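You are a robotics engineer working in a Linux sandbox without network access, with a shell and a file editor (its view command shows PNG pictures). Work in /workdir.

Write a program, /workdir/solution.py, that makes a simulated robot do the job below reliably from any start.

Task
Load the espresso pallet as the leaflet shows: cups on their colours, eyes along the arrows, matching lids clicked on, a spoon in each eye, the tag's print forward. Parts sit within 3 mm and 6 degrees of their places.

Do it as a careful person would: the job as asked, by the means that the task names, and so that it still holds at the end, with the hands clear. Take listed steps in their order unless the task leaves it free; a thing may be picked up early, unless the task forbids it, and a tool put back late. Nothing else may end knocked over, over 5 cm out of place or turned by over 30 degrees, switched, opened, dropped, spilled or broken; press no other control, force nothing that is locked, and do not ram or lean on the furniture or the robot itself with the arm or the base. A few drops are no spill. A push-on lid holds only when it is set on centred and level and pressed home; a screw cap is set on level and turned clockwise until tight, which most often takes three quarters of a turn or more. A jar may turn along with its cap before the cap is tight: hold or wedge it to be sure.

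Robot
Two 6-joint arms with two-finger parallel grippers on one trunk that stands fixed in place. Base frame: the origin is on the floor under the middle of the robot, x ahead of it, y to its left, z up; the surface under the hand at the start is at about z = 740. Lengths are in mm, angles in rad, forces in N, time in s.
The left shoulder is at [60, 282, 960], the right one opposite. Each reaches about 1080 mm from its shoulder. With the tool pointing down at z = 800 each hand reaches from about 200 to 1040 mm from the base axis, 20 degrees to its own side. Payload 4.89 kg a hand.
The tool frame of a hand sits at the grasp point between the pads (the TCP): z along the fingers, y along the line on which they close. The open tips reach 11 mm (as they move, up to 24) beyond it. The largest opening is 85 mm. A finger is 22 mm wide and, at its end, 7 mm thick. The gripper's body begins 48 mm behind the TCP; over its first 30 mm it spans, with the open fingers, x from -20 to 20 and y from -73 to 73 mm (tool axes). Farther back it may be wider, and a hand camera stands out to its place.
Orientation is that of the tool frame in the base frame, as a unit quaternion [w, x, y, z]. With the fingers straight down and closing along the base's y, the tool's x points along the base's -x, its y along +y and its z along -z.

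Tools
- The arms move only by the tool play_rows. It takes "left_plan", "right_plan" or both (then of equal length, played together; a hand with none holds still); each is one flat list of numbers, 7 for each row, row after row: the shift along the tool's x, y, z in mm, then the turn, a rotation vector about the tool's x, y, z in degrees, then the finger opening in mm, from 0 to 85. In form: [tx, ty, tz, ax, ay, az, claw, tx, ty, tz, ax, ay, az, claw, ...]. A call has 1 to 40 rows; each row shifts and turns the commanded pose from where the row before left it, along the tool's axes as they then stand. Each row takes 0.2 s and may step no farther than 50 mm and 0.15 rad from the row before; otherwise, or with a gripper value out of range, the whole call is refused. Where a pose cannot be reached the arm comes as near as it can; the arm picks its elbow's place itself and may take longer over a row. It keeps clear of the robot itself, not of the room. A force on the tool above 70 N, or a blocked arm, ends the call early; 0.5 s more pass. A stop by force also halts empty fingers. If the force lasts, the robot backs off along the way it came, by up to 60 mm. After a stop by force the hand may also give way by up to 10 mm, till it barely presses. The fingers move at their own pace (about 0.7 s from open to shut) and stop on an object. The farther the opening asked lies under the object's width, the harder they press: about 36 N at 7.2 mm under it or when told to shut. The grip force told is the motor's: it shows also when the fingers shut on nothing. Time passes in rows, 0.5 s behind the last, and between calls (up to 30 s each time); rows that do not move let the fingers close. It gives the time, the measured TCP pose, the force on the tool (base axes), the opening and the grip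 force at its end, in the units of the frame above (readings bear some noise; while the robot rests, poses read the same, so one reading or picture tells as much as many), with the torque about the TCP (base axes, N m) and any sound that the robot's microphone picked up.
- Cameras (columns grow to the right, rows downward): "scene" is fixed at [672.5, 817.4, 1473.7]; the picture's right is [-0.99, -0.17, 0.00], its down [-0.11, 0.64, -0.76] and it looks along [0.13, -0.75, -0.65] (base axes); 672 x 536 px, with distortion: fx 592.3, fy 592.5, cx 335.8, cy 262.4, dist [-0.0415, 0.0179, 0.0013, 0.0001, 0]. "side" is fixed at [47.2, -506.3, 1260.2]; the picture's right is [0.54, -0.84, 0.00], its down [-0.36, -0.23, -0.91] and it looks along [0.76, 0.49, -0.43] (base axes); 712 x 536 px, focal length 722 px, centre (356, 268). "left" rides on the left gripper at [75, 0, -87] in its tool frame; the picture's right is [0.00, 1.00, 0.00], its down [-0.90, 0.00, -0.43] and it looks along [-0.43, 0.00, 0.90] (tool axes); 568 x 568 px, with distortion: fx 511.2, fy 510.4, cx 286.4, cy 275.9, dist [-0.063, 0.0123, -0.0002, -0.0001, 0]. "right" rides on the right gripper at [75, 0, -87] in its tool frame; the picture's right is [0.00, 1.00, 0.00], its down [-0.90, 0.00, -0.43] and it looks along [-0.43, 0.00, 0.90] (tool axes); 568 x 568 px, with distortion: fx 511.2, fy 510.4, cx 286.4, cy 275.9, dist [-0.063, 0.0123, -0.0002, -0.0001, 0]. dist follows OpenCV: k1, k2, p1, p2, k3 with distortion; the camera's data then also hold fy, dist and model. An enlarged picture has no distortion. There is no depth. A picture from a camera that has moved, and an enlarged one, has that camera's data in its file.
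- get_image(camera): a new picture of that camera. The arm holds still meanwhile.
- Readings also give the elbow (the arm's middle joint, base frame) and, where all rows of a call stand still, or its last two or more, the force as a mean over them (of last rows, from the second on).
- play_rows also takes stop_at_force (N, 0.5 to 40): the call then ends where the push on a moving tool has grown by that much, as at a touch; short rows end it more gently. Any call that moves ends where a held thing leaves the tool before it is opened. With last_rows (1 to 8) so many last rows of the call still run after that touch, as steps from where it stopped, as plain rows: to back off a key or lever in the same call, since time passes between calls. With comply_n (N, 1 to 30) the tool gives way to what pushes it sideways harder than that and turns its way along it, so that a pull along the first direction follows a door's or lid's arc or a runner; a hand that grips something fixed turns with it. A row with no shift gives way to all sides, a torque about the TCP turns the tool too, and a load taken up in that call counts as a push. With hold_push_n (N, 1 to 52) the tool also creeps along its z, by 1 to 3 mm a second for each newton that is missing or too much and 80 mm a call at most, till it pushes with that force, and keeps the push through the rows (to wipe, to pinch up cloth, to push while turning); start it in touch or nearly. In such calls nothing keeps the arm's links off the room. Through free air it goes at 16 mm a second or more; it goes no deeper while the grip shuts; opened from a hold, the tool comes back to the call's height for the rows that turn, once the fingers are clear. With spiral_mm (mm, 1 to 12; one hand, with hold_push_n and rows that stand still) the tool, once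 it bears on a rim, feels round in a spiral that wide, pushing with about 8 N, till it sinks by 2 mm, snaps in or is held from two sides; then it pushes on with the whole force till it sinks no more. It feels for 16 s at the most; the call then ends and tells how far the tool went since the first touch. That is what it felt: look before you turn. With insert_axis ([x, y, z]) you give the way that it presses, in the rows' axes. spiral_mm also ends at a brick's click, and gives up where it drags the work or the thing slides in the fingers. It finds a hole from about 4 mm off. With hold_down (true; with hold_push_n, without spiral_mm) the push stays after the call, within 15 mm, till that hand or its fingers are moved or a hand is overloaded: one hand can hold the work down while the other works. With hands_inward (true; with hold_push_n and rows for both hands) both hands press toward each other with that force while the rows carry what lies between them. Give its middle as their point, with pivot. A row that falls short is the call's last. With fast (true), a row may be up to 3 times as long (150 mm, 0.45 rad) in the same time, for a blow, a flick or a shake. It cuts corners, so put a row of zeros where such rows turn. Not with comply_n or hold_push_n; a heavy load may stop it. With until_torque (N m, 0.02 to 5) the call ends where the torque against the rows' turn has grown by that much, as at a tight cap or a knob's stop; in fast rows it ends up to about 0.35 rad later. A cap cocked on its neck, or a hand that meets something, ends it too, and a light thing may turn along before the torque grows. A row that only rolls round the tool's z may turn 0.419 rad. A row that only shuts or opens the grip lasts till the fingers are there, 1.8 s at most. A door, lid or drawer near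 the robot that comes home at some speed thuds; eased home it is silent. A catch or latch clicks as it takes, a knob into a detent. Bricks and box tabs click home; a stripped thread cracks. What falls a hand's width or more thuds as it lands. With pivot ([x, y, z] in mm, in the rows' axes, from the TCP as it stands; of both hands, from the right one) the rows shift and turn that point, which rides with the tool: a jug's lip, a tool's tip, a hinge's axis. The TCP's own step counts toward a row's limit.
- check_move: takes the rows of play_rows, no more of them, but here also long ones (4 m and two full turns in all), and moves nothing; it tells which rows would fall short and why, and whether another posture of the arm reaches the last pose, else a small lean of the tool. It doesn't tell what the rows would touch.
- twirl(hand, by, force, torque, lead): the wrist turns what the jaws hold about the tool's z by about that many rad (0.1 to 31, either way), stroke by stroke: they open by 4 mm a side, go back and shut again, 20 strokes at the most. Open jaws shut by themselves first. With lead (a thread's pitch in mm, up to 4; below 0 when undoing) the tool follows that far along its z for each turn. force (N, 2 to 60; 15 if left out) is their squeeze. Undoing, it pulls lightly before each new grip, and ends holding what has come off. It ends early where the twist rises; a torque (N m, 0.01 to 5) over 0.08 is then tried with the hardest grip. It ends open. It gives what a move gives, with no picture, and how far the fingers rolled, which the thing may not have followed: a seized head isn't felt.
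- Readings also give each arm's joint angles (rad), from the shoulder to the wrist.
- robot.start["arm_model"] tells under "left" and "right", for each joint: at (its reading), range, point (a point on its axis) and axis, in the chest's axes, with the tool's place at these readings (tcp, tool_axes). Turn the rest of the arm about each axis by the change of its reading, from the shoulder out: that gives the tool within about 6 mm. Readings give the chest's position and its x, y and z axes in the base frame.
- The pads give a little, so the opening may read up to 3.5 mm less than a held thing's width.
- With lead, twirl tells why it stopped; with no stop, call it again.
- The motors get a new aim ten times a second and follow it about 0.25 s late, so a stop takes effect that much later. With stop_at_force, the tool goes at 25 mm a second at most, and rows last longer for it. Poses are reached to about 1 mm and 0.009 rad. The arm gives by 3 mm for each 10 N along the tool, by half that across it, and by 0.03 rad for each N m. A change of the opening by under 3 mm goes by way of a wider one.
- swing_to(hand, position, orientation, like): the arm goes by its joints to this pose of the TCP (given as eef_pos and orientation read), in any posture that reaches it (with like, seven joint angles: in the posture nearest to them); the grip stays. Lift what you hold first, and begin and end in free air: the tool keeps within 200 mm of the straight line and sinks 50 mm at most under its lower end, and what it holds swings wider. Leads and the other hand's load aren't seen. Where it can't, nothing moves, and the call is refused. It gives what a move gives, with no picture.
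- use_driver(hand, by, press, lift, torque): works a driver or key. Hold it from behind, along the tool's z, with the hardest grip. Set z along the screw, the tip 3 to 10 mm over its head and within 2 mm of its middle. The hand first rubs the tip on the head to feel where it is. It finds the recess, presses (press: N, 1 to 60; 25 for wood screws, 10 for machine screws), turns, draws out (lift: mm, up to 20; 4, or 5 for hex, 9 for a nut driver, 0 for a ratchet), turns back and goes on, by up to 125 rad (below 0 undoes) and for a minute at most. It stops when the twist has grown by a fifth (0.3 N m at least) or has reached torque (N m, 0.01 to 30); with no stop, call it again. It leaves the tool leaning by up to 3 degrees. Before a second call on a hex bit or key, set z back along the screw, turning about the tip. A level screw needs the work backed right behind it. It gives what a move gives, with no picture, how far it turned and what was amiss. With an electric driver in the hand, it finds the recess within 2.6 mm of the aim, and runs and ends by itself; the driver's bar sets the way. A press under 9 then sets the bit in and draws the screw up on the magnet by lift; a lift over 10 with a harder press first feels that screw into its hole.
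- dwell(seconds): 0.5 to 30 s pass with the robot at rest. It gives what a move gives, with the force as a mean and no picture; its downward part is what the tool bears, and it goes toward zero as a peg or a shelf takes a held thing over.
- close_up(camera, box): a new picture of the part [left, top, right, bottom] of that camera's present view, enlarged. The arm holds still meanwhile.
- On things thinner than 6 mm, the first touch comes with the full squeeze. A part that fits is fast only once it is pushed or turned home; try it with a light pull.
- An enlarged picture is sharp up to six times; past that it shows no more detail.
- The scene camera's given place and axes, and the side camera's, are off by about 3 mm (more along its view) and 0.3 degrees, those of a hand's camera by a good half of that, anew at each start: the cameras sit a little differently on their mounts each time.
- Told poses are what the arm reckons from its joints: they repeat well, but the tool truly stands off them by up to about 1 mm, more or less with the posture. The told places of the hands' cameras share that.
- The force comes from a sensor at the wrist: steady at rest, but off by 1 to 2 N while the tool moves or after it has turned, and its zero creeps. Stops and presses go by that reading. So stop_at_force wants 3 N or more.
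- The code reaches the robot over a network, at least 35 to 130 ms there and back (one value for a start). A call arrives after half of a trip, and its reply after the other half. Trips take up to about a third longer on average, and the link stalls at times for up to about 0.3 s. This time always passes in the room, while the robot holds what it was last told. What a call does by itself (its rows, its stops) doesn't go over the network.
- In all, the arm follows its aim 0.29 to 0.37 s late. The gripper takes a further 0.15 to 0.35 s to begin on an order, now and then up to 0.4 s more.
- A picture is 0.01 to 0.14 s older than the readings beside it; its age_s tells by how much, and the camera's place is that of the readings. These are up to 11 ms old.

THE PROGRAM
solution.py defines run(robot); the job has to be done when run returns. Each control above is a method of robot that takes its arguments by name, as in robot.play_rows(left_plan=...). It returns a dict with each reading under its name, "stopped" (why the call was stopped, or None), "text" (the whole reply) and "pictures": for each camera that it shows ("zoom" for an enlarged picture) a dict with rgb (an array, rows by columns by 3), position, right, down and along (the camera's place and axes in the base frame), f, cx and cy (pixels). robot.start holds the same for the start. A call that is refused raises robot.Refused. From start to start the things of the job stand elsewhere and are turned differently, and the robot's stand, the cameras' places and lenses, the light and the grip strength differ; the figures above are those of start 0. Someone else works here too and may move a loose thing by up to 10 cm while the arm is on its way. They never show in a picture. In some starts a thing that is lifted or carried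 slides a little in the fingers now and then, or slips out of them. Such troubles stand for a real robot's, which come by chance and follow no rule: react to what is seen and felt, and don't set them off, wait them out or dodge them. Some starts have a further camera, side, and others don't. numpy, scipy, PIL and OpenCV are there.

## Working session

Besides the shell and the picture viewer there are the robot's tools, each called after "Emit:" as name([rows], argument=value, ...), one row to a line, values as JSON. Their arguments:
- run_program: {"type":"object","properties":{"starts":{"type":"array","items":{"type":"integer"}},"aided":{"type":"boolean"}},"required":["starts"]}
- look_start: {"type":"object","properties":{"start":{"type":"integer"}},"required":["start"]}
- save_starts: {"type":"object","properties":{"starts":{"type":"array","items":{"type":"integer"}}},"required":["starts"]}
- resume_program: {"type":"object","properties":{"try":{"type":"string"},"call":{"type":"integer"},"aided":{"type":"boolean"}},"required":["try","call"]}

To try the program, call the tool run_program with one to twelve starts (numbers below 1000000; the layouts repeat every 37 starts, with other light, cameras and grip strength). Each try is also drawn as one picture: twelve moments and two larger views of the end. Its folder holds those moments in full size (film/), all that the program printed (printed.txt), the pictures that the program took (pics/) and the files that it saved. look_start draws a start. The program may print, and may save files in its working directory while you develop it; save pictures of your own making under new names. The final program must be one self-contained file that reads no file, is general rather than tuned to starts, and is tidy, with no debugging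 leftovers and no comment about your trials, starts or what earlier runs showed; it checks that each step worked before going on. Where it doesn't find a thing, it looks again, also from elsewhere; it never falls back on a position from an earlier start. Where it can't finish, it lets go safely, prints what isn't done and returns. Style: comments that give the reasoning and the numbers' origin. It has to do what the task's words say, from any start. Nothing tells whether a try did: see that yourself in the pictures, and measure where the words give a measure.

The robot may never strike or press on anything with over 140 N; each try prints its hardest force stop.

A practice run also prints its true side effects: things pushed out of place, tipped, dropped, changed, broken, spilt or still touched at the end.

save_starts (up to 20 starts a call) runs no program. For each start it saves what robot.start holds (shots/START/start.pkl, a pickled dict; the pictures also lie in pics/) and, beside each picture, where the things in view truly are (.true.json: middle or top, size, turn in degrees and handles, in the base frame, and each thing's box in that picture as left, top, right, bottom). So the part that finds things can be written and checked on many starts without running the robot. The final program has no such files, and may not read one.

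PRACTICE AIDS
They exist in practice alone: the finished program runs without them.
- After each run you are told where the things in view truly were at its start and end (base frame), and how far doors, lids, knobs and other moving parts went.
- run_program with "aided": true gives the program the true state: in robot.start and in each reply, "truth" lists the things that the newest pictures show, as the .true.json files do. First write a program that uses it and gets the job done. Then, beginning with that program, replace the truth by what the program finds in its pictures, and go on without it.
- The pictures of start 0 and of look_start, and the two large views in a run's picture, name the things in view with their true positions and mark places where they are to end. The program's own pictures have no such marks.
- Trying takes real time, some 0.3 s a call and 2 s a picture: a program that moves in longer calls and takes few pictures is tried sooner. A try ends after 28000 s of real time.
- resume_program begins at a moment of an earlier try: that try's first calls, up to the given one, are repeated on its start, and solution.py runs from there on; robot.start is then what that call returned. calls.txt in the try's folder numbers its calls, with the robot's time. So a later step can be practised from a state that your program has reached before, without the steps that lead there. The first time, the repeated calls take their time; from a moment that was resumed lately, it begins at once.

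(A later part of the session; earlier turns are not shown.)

```bash
cd /workdir && ls && wc -l dev/*.py && cat build.sh && cat dev/p1_geometry.py
```

```text
__pycache__
build.sh
built.py
dev
e1.py
lg.sh
mk.py
o1.txt
o2.txt
pics
runs
s1.py
s2.py
s2a.py
s2b.py
s3.py
shots
solution.py
start0
t_a.py
t_b.py
t_ba.py
t_bc.py
t_bl.py
t_c.py
t_d.py
t_drop.py
t_e.py
t_env.py
t_ev.py
t_f.py
t_fall.py
t_fall2.py
t_geo.py
t_h.py
t_hue.py
t_i.py
t_k.py
t_lib.py
t_list.py
t_list2.py
t_m1.py
t_mont.py
t_p.py
t_p20.py
t_pk.py
t_r.py
t_s.py
t_slide.py
t_sp.py
t_sp2.py
t_sub.py
t_tip.py
t_tip2.py
t_v.py
t_w.py
v
    98 dev/base0.py
   123 dev/debug.py
   245 dev/p1_geometry.py
   373 dev/p2_vision.py
   152 dev/p3_bench.py
   417 dev/p4_finding.py
   413 dev/p5_planning.py
   686 dev/p6_acting.py
  2507 total
#!/bin/bash
cd /workdir; cat dev/p[0-9]_*.py > solution.py; [ "$1" = final ] || cat dev/debug.py >> solution.py; python -m py_compile solution.py && wc -l solution.py
"""Load the espresso pallet in the leaflet's order.

Back cups, their lids, front cups, their lids, four spoons, the tag.

Every part is found by fitting its outline to the hand cameras' pictures. A small planner then
picks the arm and the grip that suit both ends of the move; where none does (a toppled cup, a
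part at the end of the reach) the part is set down on the way and taken again. After every move
the part is looked at, and whatever is not in its place is simply moved again.

Lengths are in mm and poses are 4 x 4 matrices. The sizes of parts, board and gripper were
measured by triangulation in enlarged pictures, those of the arms come from arm_model.
"""
import collections
import contextlib
import functools

import cv2
import numpy as np
from scipy.spatial.transform import Rotation

X, Y, Z = np.eye(3)
ALL_ROUND = range(0, 360, 15)


# ---------------------------------------------------------------- poses and solids

def turn(axis, degrees):
    """The pose that turns about an axis through the origin."""
    return pose(rotation=Rotation.from_rotvec(np.radians(degrees) * unit(axis)).as_matrix())


def pose(position=(0, 0, 0), rotation=None):
    result = np.eye(4)
    result[:3, 3] = position
    if rotation is not None:
        result[:3, :3] = rotation
    return result


def shift(x, y, z):
    return pose((x, y, z))


def inv(frame):
    return np.linalg.inv(frame)


def apply(frame, points):
    return np.asarray(points, float) @ frame[:3, :3].T + frame[:3, 3]


def length(vectors):
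    return np.linalg.norm(vectors, axis=-1)


def unit(vectors):
    vectors = np.asarray(vectors, float)
    return vectors / np.maximum(length(vectors), 1e-9)[..., None]


def angle(a, b):
    return np.degrees(np.arccos(np.clip(unit(a) @ unit(b), -1, 1)))


def rotation_vector(frame):
    return Rotation.from_matrix(frame[:3, :3]).as_rotvec()


def heading(frame):
    return np.degrees(np.arctan2(frame[1, 0], frame[0, 0]))


def tilt(frame):
    return angle(frame[:3, 2], Z)


def aligned(frame, direction, about=(0, 0, 0)):
    """The frame turned the shortest way, about its own point, till its z has this direction."""
    axis = np.cross(frame[:3, 2], direction)
    centre = pose(apply(frame, about))
    axis = axis if length(axis) > 1e-9 else frame[:3, 0]
    return centre @ turn(axis, angle(frame[:3, 2], direction)) @ inv(centre) @ frame


def blend(a, b, share):
    step = Rotation.from_rotvec(share * rotation_vector(inv(a) @ b)).as_matrix()
    return pose(a[:3, 3] + share * (b[:3, 3] - a[:3, 3]), a[:3, :3] @ step)


def circle(radius, z, count=48):
    a = np.arange(count) * 2 * np.pi / count
    return np.stack([radius * np.cos(a), radius * np.sin(a), np.full(count, float(z))], 1)


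def grid(xs, ys, zs):
    return np.stack(np.meshgrid(xs, ys, zs, indexing="ij"), -1).reshape(-1, 3).astype(float)


class Solid:
    """A box (x, y and z ranges) or, with radii, a cone about z; frame places it."""

    def __init__(self, x, y, z, radii=None, frame=None):
        self.low, self.high = np.array([x, y, z], float).T
        self.radii = radii
        self.frame = np.eye(4) if frame is None else frame
        self.back = inv(self.frame)
        self.centre = apply(self.frame, (self.low + self.high) / 2)
        self.reach = length(self.high - self.low) / 2

    def at(self, frame):
        return Solid(*zip(self.low, self.high), self.radii, frame @ self.frame)

    def radius(self, z):
        share = (z - self.low[2]) / (self.high[2] - self.low[2])
        return self.radii[0] + share * (self.radii[1] - self.radii[0])

    def distance(self, points):
        """Signed distance of each point from the surface."""
        p = apply(self.back, points)
        out = np.maximum(self.low - p, p - self.high)
        if self.radii:
            wall = self.radius(np.clip(p[..., 2], self.low[2], self.high[2]))
            out = np.stack([np.hypot(p[..., 0], p[..., 1]) - wall, out[..., 2]], -1)
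        return length(np.maximum(out, 0)) + np.minimum(out.max(-1), 0)

    def hides(self, points, eye, skin=0.35):
        """Which points lie behind it; the skin keeps a solid from hiding its own edges."""
        p = apply(self.back, points)
        way = apply(self.back, eye) - p
        way[np.abs(way) < 1e-9] = 1e-9
        a, b = (self.low + skin - p) / way, (self.high - skin - p) / way
        first = np.maximum(np.minimum(a, b).max(1), 0)
        last = np.minimum(np.maximum(a, b).min(1), 1)
        hit = first < last
        if self.radii:
            nearest = -(p[:, :2] * way[:, :2]).sum(1) / (way[:, :2] ** 2).sum(1)
            times = np.stack([first, last, np.minimum(np.maximum(nearest, first), last)])
            q = p + times[..., None] * way
            hit &= (np.hypot(q[..., 0], q[..., 1]) < self.radius(q[..., 2]) - skin).any(0)
        return hit

    def corners(self):
        if self.radii:
            points = np.vstack([circle(self.radii[0], self.low[2], 24),
                                circle(self.radii[1], self.high[2], 24)])
        else:
            points = grid(*zip(self.low, self.high))
        return apply(self.frame, points)


class Ball:
    def __init__(self, x, y, z, radius):
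        self.centre, self.reach = np.array([x, y, z]), radius

    def distance(self, points):
        return length(points - self.centre) - self.reach


def cone(z, radii, frame=None):
    r = max(radii)
    return Solid((-r, r), (-r, r), z, radii, frame)


def slab(half_x, half_y, z, frame=None):
    return Solid((-half_x, half_x), (-half_y, half_y), z, None, frame)


# ---------------------------------------------------------------- the parts and the bench

# Cup: origin in the middle of its foot, x toward the eye.
CUP_HEIGHT, CUP_FOOT, CUP_RIM, CUP_WALL = 62.0, 18.85, 26.8, 1.5
BAND = (42.0, 50.0)
EYE_SLOT, EYE_TOP = 38.2, 50.0
CUP_BODY = cone((0, CUP_HEIGHT), (CUP_FOOT, CUP_RIM))
EYE = Solid((32.3, 44), (-8.6, 8.6), (42, EYE_TOP))
EYE_NECK = Solid((24, 32.3), (-6.1, 6.1), (42, EYE_TOP))
# Lid: origin in the middle of its lower edge, which sits 54 mm up the cup once it is home.
LID_RADIUS, LID_SKIRT, LID_DOT, LID_SEAT = 29.9, 10.5, 13.8, 54.0
LID_BODY = cone((0, LID_SKIRT), (LID_RADIUS, LID_RADIUS))
LID_CROWN = cone((LID_SKIRT, 14), (26.4, 25.4))
# Spoon: origin at the handle's end, the bowl bulging toward -y. It hangs by its bowl, 44 mm up.
SPOON_HANDLE, SPOON_BOWL = slab(3, 1, (0, 44)), slab(9.5, 2.6, (44, 70))
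SPOON_HANG = 44.0
# The leaflet's view from above shows every bowl with its hollow toward its cup.
SPOON_SEAT = shift(EYE_SLOT, 0, EYE_TOP - SPOON_HANG) @ turn(Z, 90)
# Tag: origin in the middle of its lower edge, the print toward -x.
TAG = slab(1.5, 25, (0, 36))
SHAPES = {"cup": [CUP_BODY, EYE, EYE_NECK], "lid": [LID_BODY, LID_CROWN],
          "spoon": [SPOON_HANDLE, SPOON_BOWL], "tag": [TAG]}
MIDDLES = {"cup": (0, 0, 31), "lid": (0, 0, 7), "spoon": (0, 0, 35), "tag": (0, 0, 18)}

# Pallet: origin in the middle of the plate's top, x toward the back. Arrows point outward.
RINGS = {"blue": (56, 45), "orange": (56, -45), "red": (-34, 45), "yellow": (-34, -45)}
RING_RADII, RING_HEIGHT = (27.85, 26.55), 13.2
RING = cone((0, RING_HEIGHT), RING_RADII)
SLOT_PLACE = shift(-95, 0, 0)
SLOT = slab(6.5, 30, (0, 9.8), SLOT_PLACE)
PLATE = slab(105, 100, (-20, 0))
PALLET = [PLATE, SLOT] + [RING.at(shift(x, y, 0)) for x, y in RINGS.values()]
# The board with its holders and the table, in the pallet's frame: all are built together.
BOARD_TOP, TABLE_TOP = -20.0, -28.0
BOARD = Solid((-155, 125), (-335, 335), (TABLE_TOP, BOARD_TOP))
TABLE = Solid((-231, 560), (-700, 700), (TABLE_TOP - 40, TABLE_TOP))
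SPOON_PLACES = [shift(-100, y, BOARD_TOP + 4) for y in (-130, -180, -230, -280)]
SPOON_HOLDER = slab(8.6, 5.8, (-4, SPOON_HANG))
SPOON_HOLDERS = [SPOON_HOLDER.at(place) for place in SPOON_PLACES]
TAG_PLACE = shift(-115, 220, BOARD_TOP)
TAG_HOLDER = slab(6.5, 30, (0, 9.6), TAG_PLACE)
# The bench stands in a corner: wall and door frame to its right, shelves over its back.
ROOM = [Solid((-1500, 590), (-900, -665), (-800, 1500)), Solid((215, 590), (-700, 700), (605, 1500))]
PLATE_HEIGHT = 740 - TABLE_TOP
# Leaflet: origin in the middle of its lower edge; it leans back, 420 wide and 297 long.
LEAFLET_LEAN = shift(0, 0, 5) @ turn(Y, 27)
LEAFLET = Solid((0, 120), (-212, 212), (-5, 300), None, LEAFLET_LEAN)

# Hues in degrees; they move by about 4 degrees with the light.
HUES = {"red": 3, "orange": 22, "yellow": 46, "blue": 212, "green": 106}


def ring_place(colour):
    """Where this colour's cup belongs on the pallet, with its eye along the arrow."""
    x, y = RINGS[colour]
    return shift(x, y, 0) @ turn(Z, 90 * np.sign(y))


# ---------------------------------------------------------------- the hand

DOWN = pose(rotation=np.diag([-1.0, 1.0, -1.0]))
# The hand camera in the tool frame: columns are the picture's right, its down and its view.
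CAMERA = shift(75, 0, -88) @ turn(Y, -25.46) @ turn(Z, 90)


def tip_depth(opening):
    """How far the tips reach beyond the TCP: they ride on 57 mm links, 24 mm out when shut."""
    return np.sqrt(57.15 ** 2 - (opening / 2 - 5.4) ** 2) - 32.6


def finger_solids(opening):
    """Pad, finger and knuckle of both sides, in the tool frame."""
    tip, w = tip_depth(opening), opening / 2
    side = [Solid((-11, 11), (w, w + 7), (tip - 37.5, tip)),
            Solid((-9, 9), (w + 7, w + 14.5), (tip - 38, tip - 8.5)),
            Solid((-17, 17), (w, w + 33), (tip - 56, tip - 39))]
    return side + [solid.at(turn(Z, 180)) for solid in side]
```

```bash
cd /workdir && cat dev/p3_bench.py
```

```text
# ---------------------------------------------------------------- what is known of the bench

class Part:
    """A cup, lid, spoon or the tag. Its colour is that of the cup which it belongs to."""

    def __init__(self, kind, colour=None, frame=None):
        self.kind, self.colour, self.frame = kind, colour, frame
        self.eye_seen = self.clicked = False
        # Where it was lost, where the fingers last shut on nothing, and, for a fallen spoon or
        # tag, from where it was last seen.
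        self.last = self.missed = self.seen_from = None

    def __str__(self):
        return f"{self.colour} {self.kind}" if self.colour else self.kind

    def solids(self, frame=None):
        frame = self.frame if frame is None else frame
        return [] if frame is None else [solid.at(frame) for solid in SHAPES[self.kind]]

    def middle(self):
        return apply(self.frame, MIDDLES[self.kind])

    def lose(self):
        self.last, self.frame, self.clicked = self.middle(), None, False


@functools.lru_cache(None)
def skin(kind, spacing=7.0):
    return np.vstack([surface_points(solid, spacing) for solid in SHAPES[kind]])


class Bench:
    """The pallet, the leaflet and the parts. A part's frame is None while it is lost or held."""

    def __init__(self, pallet):
        self.pallet, self.leaflet = pallet, None
        # The sides and tool poses that were tried since a part was last put down.
        self.tried = []
        self.floors = [solid.at(pallet) for solid in (TABLE, BOARD, PLATE)]
        self.fittings = [solid.at(pallet) for solid in PALLET[1:] + SPOON_HOLDERS + [TAG_HOLDER]]
        self.room = [solid.at(pallet) for solid in ROOM]
        self.cups = {colour: Part("cup", colour) for colour in RINGS}
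        self.lids = {colour: Part("lid", colour) for colour in RINGS}
        # The holders stand to the right, so the nearest two serve the cups on the left.
        self.spoons = [Part("spoon", colour, pallet @ place)
                       for colour, place in zip(("blue", "red", "orange", "yellow"), SPOON_PLACES)]
        self.tag = Part("tag", None, pallet @ TAG_PLACE)
        self.parts = [*self.cups.values(), *self.lids.values(), *self.spoons, self.tag]

    def loose_solids(self, *without):
        return [solid for part in self.parts if part not in without for solid in part.solids()]

    def stand(self):
        return [] if self.leaflet is None else [LEAFLET.at(self.leaflet)]

    def obstacles(self, *without):
        return self.fittings + self.room + self.stand() + self.loose_solids(*without)

    def level(self, points):
        """The height of the table, board or plate under each point; beside them, the table's."""
        p = apply(inv(self.pallet), points)[..., :2]
        top = np.full(p.shape[:-1], TABLE_TOP)
        for solid in (BOARD, PLATE):
            top[((p > solid.low[:2]) & (p < solid.high[:2])).all(-1)] = solid.high[2]
        return top + self.pallet[2, 3]

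    def gap_below(self, kind, frame):
        points = apply(frame, skin(kind))
        return (points[:, 2] - self.level(points)).min()

    def set_down(self, kind, frame, way=-Z):
        """The pose moved along a way till the part just touches what lies below."""
        for _ in range(2):
            frame = pose(way / -way[2] * self.gap_below(kind, frame)) @ frame
        return frame

    def goals(self, part):
        """The poses in which a part is where the leaflet shows it."""
        if part.kind == "cup":
            return [self.pallet @ ring_place(part.colour)]
        if part.kind == "tag":
            return [self.pallet @ SLOT_PLACE]
        cup = self.cups[part.colour].frame
        if part.kind == "spoon":
            return [cup @ SPOON_SEAT]
        return [cup @ shift(0, 0, LID_SEAT) @ turn(Z, yaw) for yaw in ALL_ROUND]

    def misfit(self, part):
        """How far a part is from its place, in mm and degrees. Lids and spoons have no wrong turn."""
        if part.frame is None or (part.colour and self.cups[part.colour].frame is None):
            return np.inf, np.inf
        off = inv(self.goals(part)[0]) @ part.frame
        middle = np.array(MIDDLES[part.kind])
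        return (length(apply(off, middle) - middle),
                tilt(off) if part.kind in ("lid", "spoon") else np.degrees(length(rotation_vector(off))))

    def wariness(self, sides, tools):
        """The cost of tool poses that have failed more than once, so that plans turn to others."""
        repeats = sum((sides == side) & (length(tools[..., :3, 3] - tool[:3, 3]) < 15)
                      & ((tools[..., :3, :3] * tool[:3, :3]).sum((-1, -2)) > 2.9)
                      for side, tool in self.tried)
        return 2.5 * np.maximum(repeats - 1, 0)

    def way_round(self, start, end):
        """Points that lead from one side of the pallet to the other in front of it."""
        a, b = apply(inv(self.pallet), [start, end])[:, 1]
        if a * b > 0 or min(abs(a), abs(b)) < 50:
            return []
        return apply(self.pallet, [(-132, 140 * np.sign(a), 0), (-132, 180 * np.sign(b), 0)])

    def way_out(self, part):
        """The shortest shift that draws a part out from under the plate, which stands on feet."""
        points = apply(inv(self.pallet) @ part.frame, skin(part.kind))
        under = points[(PLATE.distance(points) < 3) & (points[:, 2] < -10)]
        steps = [way * (np.abs(way) @ PLATE.high + 5 - (under @ way).min())
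                 for way in (X, -X, Y, -Y) if len(under)]
        return self.pallet[:3, :3] @ min(steps, key=length, default=np.zeros(3))

    def free_spots(self, part):
        """Up to three level spots on each side of the pallet with room for a cup and the hand."""
        solids, spots = self.obstacles(part) + self.floors[2:], []
        for side in (1, -1):
            points = apply(self.pallet, grid(np.arange(-105, 76, 15),
                                             side * np.arange(160, 450, 15), [0]))
            points[:, 2] = self.level(points)
            even = (self.level(points[:, None] + circle(48, 0, 8)) == points[:, 2:]).all(1)
            room = np.min([solid.distance(points + 10 * Z) for solid in solids], 0) * even
            # Beyond 75 mm more room is of no use, and nearer the middle both arms reach.
            worth = np.minimum(room, 75) - 0.04 * length((points - self.pallet[:3, 3] + 100 * X))
            worth[room < 52] = -np.inf
            for _ in range(3):
                if np.isfinite(worth.max()):
                    spots.append(points[worth.argmax()])
                    worth[length(points - spots[-1]) < 65] = -np.inf
        return spots

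    def stops(self, part, frame):
        """The poses in which a part that now has this one may be set down to be gripped anew."""
        if part.kind in ("spoon", "tag"):
            places = [self.pallet @ place
                      for place in (SPOON_PLACES if part.kind == "spoon" else [TAG_PLACE])]
            taken = [other.frame[:3, 3] for other in self.spoons
                     if other is not part and other.frame is not None]
            return [place @ turn(Z, yaw) for place in places for yaw in (0, 180)
                    if all(length(place[:3, 3] - point) > 10 for point in taken)]
        attitudes = [np.eye(4)]
        if part.kind == "cup" and tilt(frame) > 40:
            attitudes.append(pose(rotation=frame[:3, :3]) @ pose(-Z * CUP_HEIGHT / 2))
        return [self.set_down(part.kind, pose(spot) @ turn(Z, yaw) @ attitude)
                for spot in self.free_spots(part) for attitude in attitudes
                for yaw in range(0, 360, 30)]
```

```bash
cd /workdir && cat dev/p2_vision.py
```

```text
# ---------------------------------------------------------------- pictures

def tint(rgb, colour):
    """How strongly pixels bear this colour: their saturation, faded out at other hues."""
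    hsv = cv2.cvtColor(np.ascontiguousarray(rgb, np.float32), cv2.COLOR_RGB2HSV)
    off = np.abs((hsv[..., 0] - HUES[colour] + 180) % 360 - 180)
    # Red, orange and yellow lie only 20 degrees apart; blue and green have room.
    width = 30 if colour in ("blue", "green") else 13
    gate = np.clip((width - off) / (0.4 * width), 0, 1)
    return hsv[..., 1] * gate * hsv[..., 2] / (hsv[..., 2] + 0.04)


class View:
    """A picture without distortion and its camera; mount corrects a hand camera's told place."""

    def __init__(self, picture, opening=None, mount=None):
        self.f, self.centre = picture["f"], np.array([picture["cx"], picture["cy"]])
        image = np.asarray(picture["rgb"], np.float32) / 255
        self.size = np.array(image.shape[1::-1])
        if "dist" in picture:
            lens = np.array([[self.f, 0, self.centre[0]],
                             [0, picture.get("fy", self.f), self.centre[1]], [0, 0, 1]])
            ideal = lens.copy()
            ideal[1, 1] = self.f
            maps = cv2.initUndistortRectifyMap(lens, np.array(picture["dist"], float), None,
                                               ideal, image.shape[1::-1], cv2.CV_32FC1)
            image = cv2.remap(image, *maps, cv2.INTER_CUBIC, borderMode=cv2.BORDER_REPLICATE)
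        self.image = cv2.GaussianBlur(np.clip(image, 0, 1), (0, 0), 0.8)
        axes = np.stack([picture[name] for name in ("right", "down", "along")], 1)
        self.told = pose(picture["position"], Rotation.from_matrix(axes).as_matrix())
        self.camera = self.told if mount is None else self.told @ mount
        self.eye = self.camera[:3, 3]
        self.tool = self.told @ inv(CAMERA)
        self.fingers = [] if opening is None else [
            solid.at(self.tool) for solid in finger_solids(opening)]
        self.tints = {}

    def local(self, points):
        return (np.asarray(points, float) - self.eye) @ self.camera[:3, :3]

    def project(self, points):
        p = self.local(points)
        return self.f * p[..., :2] / np.maximum(p[..., 2:], 1) + self.centre

    def on_level(self, pixels, z):
        """The points at this height that these pixels show."""
        xy = (np.asarray(pixels, float) - self.centre) / self.f
        ray = np.concatenate([xy, np.ones_like(xy[..., :1])], -1) @ self.camera[:3, :3].T
        return self.eye + ray * ((z - self.eye[2]) / np.minimum(ray[..., 2:], -1e-3))

    def scale(self, point):
        """Pixels to the millimetre at a point."""
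        return self.f / max(self.local(point)[2], 1)

    def shows(self, points, others=(), border=3, skin=0.35):
        points = np.atleast_2d(points)
        pixels = self.project(points)
        seen = ((pixels > border) & (pixels < self.size - border)).all(1)
        for solid in self.fingers:
            seen &= ~solid.hides(points, self.eye, -0.8)
        for solid in others:
            seen &= ~solid.hides(points, self.eye, skin)
        return seen

    def sample(self, pixels):
        pixels = np.ascontiguousarray(pixels, np.float32)
        return cv2.remap(self.image, pixels, None, cv2.INTER_LINEAR,
                         borderMode=cv2.BORDER_REPLICATE)

    def colours(self, points):
        return self.sample(self.project(points)[None])[0]

    def tint(self, colour):
        if colour not in self.tints:
            self.tints[colour] = tint(self.image, colour)
        return self.tints[colour]

    def cover(self, solids):
        """The mask of what these solids cover."""
        mask = np.zeros(self.image.shape[:2], np.uint8)
        for solid in solids:
            paint(mask, self.project(solid.corners()), 1)
        return mask


def paint(canvas, pixels, value):
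    """Fill the hull of these pixels."""
    points = np.round(np.clip(pixels, -3000, 3000) * 16).astype(np.int32)
    cv2.fillConvexPoly(canvas, cv2.convexHull(points), value, shift=4)


# ---------------------------------------------------------------- outlines

# An outline is a list of (points, tangents, outward directions, contrast) in a part's frame.
# The contrast says what lies on the inner side: a colour, "dark", "bright" or "any".

def line_edge(a, b, outward, contrast, spacing=2.5):
    a, b = np.array(a, float), np.array(b, float)
    count = max(2, int(length(b - a) / spacing))
    points = a + ((np.arange(count) + 0.7) / (count + 0.4))[:, None] * (b - a)
    return points, np.tile(unit(b - a), (count, 1)), np.tile(outward, (count, 1)), contrast


def trimmed(edge, keep):
    return *(values[keep] for values in edge[:3]), edge[3]


def polygon_edges(corners, contrast, spacing=2.5):
    corners = np.array(corners, float)
    return [line_edge(a, b, unit((a + b) / 2 - corners.mean(0)), contrast, spacing)
            for a, b in zip(corners, np.roll(corners, 1, 0))]


def rectangle_edges(half_x, half_y, centre):
    corners = np.multiply([(1, 1, 0), (1, -1, 0), (-1, -1, 0), (-1, 1, 0)], (half_x, half_y, 0))
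    return polygon_edges(corners + centre, "any", 1.5)


def circle_edge(radius, z, radial, axial, contrast, keep=slice(None), count=48, centre=(0, 0, 0)):
    out = circle(1, 0, count)
    return trimmed((circle(radius, z, count) + centre, np.cross(Z, out),
                    radial * out + axial * Z, contrast), keep)


def box_edges(box, eye, contrast, spacing=2.5, creases=True):
    """A box's edges against the background and, with creases, those between its faces."""
    eye, ends, edges = apply(box.back, eye), (box.low, box.high), []
    for along in range(3):
        i, j = (along + 1) % 3, (along + 2) % 3
        for si, sj in ((0, 0), (0, 1), (1, 0), (1, 1)):
            a, outward = box.low.copy(), np.zeros(3)
            a[i], a[j], outward[i], outward[j] = ends[si][i], ends[sj][j], 2 * si - 1, 2 * sj - 1
            facing = ((eye - a) * outward > 0).sum()
            if facing == 1 or (facing == 2 and creases):
                b = a.copy()
                b[along] = box.high[along]
                edges.append(line_edge(*apply(box.frame, [a, b]), box.frame[:3, :3] @ outward,
                                       contrast if facing == 1 else "any", spacing))
    return edges


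def wall_facing(body, eye, count=48):
    """Where round a cone its wall faces the eye."""
    slope = (body.radii[1] - body.radii[0]) / (body.high[2] - body.low[2])
    normals = circle(1, -slope, count)
    return ((eye - circle(body.radii[0], body.low[2], count)) * normals).sum(1) > 0


def cone_edges(body, eye, colour, spans):
    """A cone's contour: the arcs of both ends, and its two flanks over these heights."""
    wall = wall_facing(body, eye)
    low, high = body.low[2], body.high[2]
    edges = [circle_edge(body.radii[0], low, 1, -1, colour, wall != (eye[2] < low)),
             circle_edge(body.radii[1], high, 1, 1, colour, wall != (eye[2] > high))]
    share = body.radius(eye[2]) / max(np.hypot(eye[0], eye[1]), 1e-6)
    if abs(share) < 1:
        for side in (-1, 1):
            a = np.arctan2(eye[1], eye[0]) + side * np.arccos(share)
            out = np.array([np.cos(a), np.sin(a), 0])
            edges += [line_edge(*(out * body.radius(z) + z * Z for z in span), out, colour, 3.5)
                      for span in spans]
    return edges


def cup_outline(colour):
    def outline(eye):
        wall = wall_facing(CUP_BODY, eye)
        edges = cone_edges(CUP_BODY, eye, colour, [(1, BAND[0] - 2), (BAND[1] + 2, 61)])
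        for z, way in zip(BAND, (1, -1)):
            # The band stands 0.9 mm proud, so that corner shows which is the farther from the eye.
            proud = 0.9 if (eye[2] - z) * way > 0 else 0.1
            edges.append(circle_edge(CUP_BODY.radius(z) + proud, z, 0.13 * way, way, colour, wall))
        if eye[2] > CUP_HEIGHT + 10:
            edges.append(circle_edge(CUP_RIM - CUP_WALL, CUP_HEIGHT, -1, 0, colour))
        return edges
    return outline


def eye_outline(eye):
    edges = box_edges(EYE, eye, "any", 2) + box_edges(EYE_NECK, eye, "any", 2)
    # Drop the seam between neck and block, and the neck's root in the band.
    edges = [trimmed(edge, (np.abs(edge[0][:, 1]) > 6) | (edge[0][:, 0] > 33)) for edge in edges]
    if eye[2] > EYE_TOP + 10:
        edges += rectangle_edges(2.7, 4.6, (EYE_SLOT, 0, EYE_TOP))
    return edges


def lid_outline(colour):
    def outline(eye):
        edges = cone_edges(LID_BODY, eye, colour, [(1, LID_SKIRT - 1)])
        if eye[2] > LID_DOT:
            edges.append(circle_edge(2.2, LID_DOT, -1, 0, colour, count=16))
        return edges
    return outline


def lid_creases(eye):
    """The steps in a lid's top. Walls are darker than flats, since the light comes from above."""
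    slope = (circle(1, 0) @ eye - 25) / max(eye[2], 1) * (eye[2] > LID_DOT)
    return [circle_edge(radius, z, 1, 0, contrast, side * slope > 0.15)
            for side, radius, z, contrast in (
                (1, LID_RADIUS, LID_SKIRT, "bright"), (1, 26.1, 11.9, "dark"),
                (1, 25.35, 14.6, "bright"), (-1, 23.55, 14.55, "dark"), (-1, 22.85, 13.4, "bright"))]


def spoon_outline(eye):
    """The handle's edges, and the contour of the bowl: half an ellipsoid, cut off at its root."""
    rim = circle(1, 0, 32)[:, (0, 2, 1)] * (9.3, 0, 15)
    bowl = np.vstack([rim * size + (0, y, 55) for size, y in (
        (1, 2.5), (1, 1.4), (0.85, -0.3), (0.6, -1.6), (0.3, -2.3))])
    bowl[:, 2] = np.maximum(bowl[:, 2], 44.5)
    way = unit(bowl.mean(0) - eye)
    across = np.linalg.svd(way[None])[2][1:]
    flat = (bowl - eye) @ across.T / ((bowl - eye) @ way)[:, None]
    ring = bowl[cv2.convexHull(np.float32(1000 * flat), returnPoints=False)[:, 0]]
    middles = (ring + np.roll(ring, 1, 0)) / 2
    contour = middles, unit(ring - middles), unit(middles - bowl.mean(0)), "any"
    # Seen along the spoon, the bowl hides the handle's last third.
    shown = 30 if way[2] < -0.6 else 43
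    return [trimmed(contour, middles[:, 2] > 44.6)] + [
        trimmed(edge, edge[0][:, 2] < shown)
        for edge in box_edges(SPOON_HANDLE, eye, "any", 1.5, creases=False)]


def holder_outline(eye):
    return box_edges(SPOON_HOLDER, eye, "any", 1.5) + rectangle_edges(4.55, 2.8, (0, 0, SPOON_HANG))


def tag_outline(eye):
    """The black face that the eye sees. The narrow faces catch the light and count as outside."""
    corners = grid([1.5 * np.sign(eye[0])], [-25.15, 25.15], [0.7, 36])
    return polygon_edges(corners[[0, 1, 3, 2]], "dark", 2)


def pallet_outline(eye):
    edges = box_edges(SLOT, eye, "green", 2.5, creases=False)
    for colour, (x, y) in RINGS.items():
        side = np.sign(y)
        edges += polygon_edges([(x - 13, y + 31 * side, 0.3), (x + 13, y + 31 * side, 0.3),
                                (x, y + 52 * side, 0.3)], colour, 4)
        wall = wall_facing(RING, eye - (x, y, 0), 32)
        edges += [circle_edge(RING_RADII[0], 0, 1, -1, "green", wall, 32, (x, y, 0)),
                  circle_edge(RING_RADII[1], RING_HEIGHT, 1, 1, "green", ~wall, 32, (x, y, 0))]
    return edges


def leaflet_outline(eye):
    corners = [(0, -210, 0), (0, 210, 0), (0, 210, 297), (0, -210, 297)]
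    return polygon_edges(apply(LEAFLET_LEAN, corners), "bright", 15)


def tips_outline(eye):
    """The corners of the open fingertips."""
    tip, w, edges = tip_depth(85), 85 / 2, []
    for s in (-1, 1):
        edges += [line_edge((10, s * (w + 1.2), tip - 1.5), (10, s * (w + 6.5), tip - 1.5),
                            (1, 0, 1), "dark", 0.5),
                  line_edge((6, s * (w + 0.7), tip), (-6, s * (w + 0.7), tip),
                            (0, -s, 1), "dark", 1),
                  line_edge((11, s * (w + 7.3), tip - 4), (11, s * (w + 7.3), tip - 13),
                            (1, s, 0), "dark", 1)]
    return edges


def part_outline(part, frame):
    if part.kind == "tag" and abs(frame[2, 0]) > 0.75:
        # A face that is turned up mirrors the light, and may be no darker than the board.
        return lambda eye: box_edges(TAG, eye, "any", 2, creases=False)
    return {"cup": cup_outline(part.colour), "lid": lid_outline(part.colour),
            "spoon": spoon_outline, "tag": tag_outline}[part.kind]


# ---------------------------------------------------------------- fitting outlines

def visible_edges(view, outline, frame, own, others):
    """The outline's points that the view shows, with tangents, outward ways and contrasts."""
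    eye = apply(inv(frame), view.eye)
    edges = outline(eye)
    points, tangents, outward = (np.vstack([edge[k] for edge in edges]) for k in range(3))
    contrasts = np.concatenate([[edge[3]] * len(edge[0]) for edge in edges])
    seen = view.shows(apply(frame, points), others)
    for solid in own:
        seen &= ~solid.hides(points, eye)
    return points[seen], tangents[seen], outward[seen], contrasts[seen]


def match_edges(view, frame, edges, reach):
    """Search across each edge point, reach pixels either way: normals, offsets and strengths."""
    points, tangents, outward, contrasts = edges
    pixels = view.project(apply(frame, points))
    along = unit(view.project(apply(frame, points + 0.2 * tangents)) - pixels)
    normals = along[:, ::-1] * (1, -1)
    out = view.project(apply(frame, points + 0.2 * outward)) - pixels
    normals *= np.where((normals * out).sum(1) < 0, -1, 1)[:, None]
    half = int(np.ceil(reach)) + 2
    line = pixels[:, None] + np.arange(-half, half + 1)[:, None] * normals[:, None]
    rgb = sum(view.sample(line + k * along[:, None]) for k in (-1.5, 0, 1.5)) / 3
    # Square roots even out light and shade.
    root = np.sqrt(rgb + 0.01)
    step = root[:, :-2] - root[:, 2:]
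    strength = length(step)
    for contrast in set(contrasts) - {"any"}:
        k = contrasts == contrast
        if contrast in HUES:
            share = tint(rgb[k], contrast)
            drop = np.maximum(share[:, :-2] - share[:, 2:], 0)
            strength[k] = np.sqrt(strength[k] * drop) * 0.5
        else:
            strength[k] = np.maximum(step[k].sum(-1) * (0.58 if contrast == "bright" else -0.58), 0)
    offsets = np.arange(2 - half, half - 1)
    left, middle, right = strength[:, :-2], strength[:, 1:-1], strength[:, 2:]
    peaks = np.minimum(middle, 0.15) * (middle >= left) * (middle >= right)
    best = np.argmax(peaks / (1 + 2 * (offsets / reach) ** 2), 1)
    rows = np.arange(len(best))
    # Grain alone gives steps of about 0.015.
    weights = np.clip((peaks[rows, best] - 0.018) / 0.025, 0, 1)
    # Roots and tints pull a blurred edge to its darker side, so the plain values place it.
    plain = length(rgb[:, :-2] - rgb[:, 2:])
    best = np.clip(best + np.argmax([plain[rows, best + k] for k in range(3)], 0) - 1,
                   0, len(offsets) - 1)
    a, b, c = (plain[rows, best + k] for k in range(3))
    fine = np.clip(0.5 * (a - c) / np.minimum(a - 2 * b + c, -1e-6), -0.6, 0.6)
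    return normals, offsets[best] + fine, weights


def fit(view, outline, start, doubt, reach, middle=(0, 0, 0), own=(), others=(), axes=None,
        detail=None):
    """Move a pose till its outline lies on the picture's edges, first searching reach mm.

    doubt holds how far the pose may be off, in mm along and degrees about the axes (the base's,
    if none are given); zero locks a motion. detail is a further outline whose edges lie too close
    together for any but the last rounds. Gives the pose, the share of the outline's points that
    were found, and how many were in view.
    """
    axes = np.eye(3) if axes is None else axes[:3, :3]
    doubt = np.maximum(np.array(doubt, float), 1e-3) * np.repeat([1, np.pi / 180], 3)
    frame, total = start, np.zeros(6)
    first = np.clip(reach * view.scale(apply(start, middle)), 2.5, 60)
    for round_, reach in enumerate([*np.geomspace(first, 2.5, 7), 2.5, 2.5]):
        edges = visible_edges(view, outline, frame, own, others)
        count = len(edges[0])
        if count < 4:
            return start, 0.0, 0
        if detail and round_ > 5:
            more = visible_edges(view, detail, frame, (), others)
            edges = [np.concatenate(pair) for pair in zip(edges, more)]
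        normals, offsets, strengths = match_edges(view, frame, edges, reach)
        centre, points = apply(frame, middle), apply(frame, edges[0])
        p = view.local(points)
        pull = np.column_stack([normals, -(normals * p[:, :2]).sum(1) / p[:, 2]])
        pull = (view.f / p[:, 2:] * pull) @ view.camera[:3, :3].T
        slopes = np.hstack([pull @ axes, np.cross(points - centre, pull) @ axes])
        step, spread = np.zeros(6), max(reach / 4, 0.8)
        for loose in (3, 1.5, 1, 1):
            weights = strengths / (1 + ((offsets - slopes @ step) / (loose * spread)) ** 2) ** 2
            weighted = slopes.T * weights / spread ** 2
            step = np.linalg.solve(weighted @ slopes + np.diag(doubt ** -2),
                                   weighted @ offsets - total / doubt ** 2)
        total += step
        spin = Rotation.from_rotvec(axes @ step[3:]).as_matrix()
        frame = pose(centre + axes @ step[:3], spin) @ pose(-centre) @ frame
    return frame, float(np.mean((strengths * (np.abs(offsets) < 1.8))[:count])), count


def support(view, outline, frame, own=(), others=(), reach=2.5):
    """Share and number of the outline's visible points that lie on edges just as it stands."""
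    edges = visible_edges(view, outline, frame, own, others)
    if len(edges[0]) < 4:
        return 0.0, 0
    _, offsets, strengths = match_edges(view, frame, edges, reach)
    return float(np.mean(strengths * (np.abs(offsets) < 0.75 * reach))), len(offsets)
```

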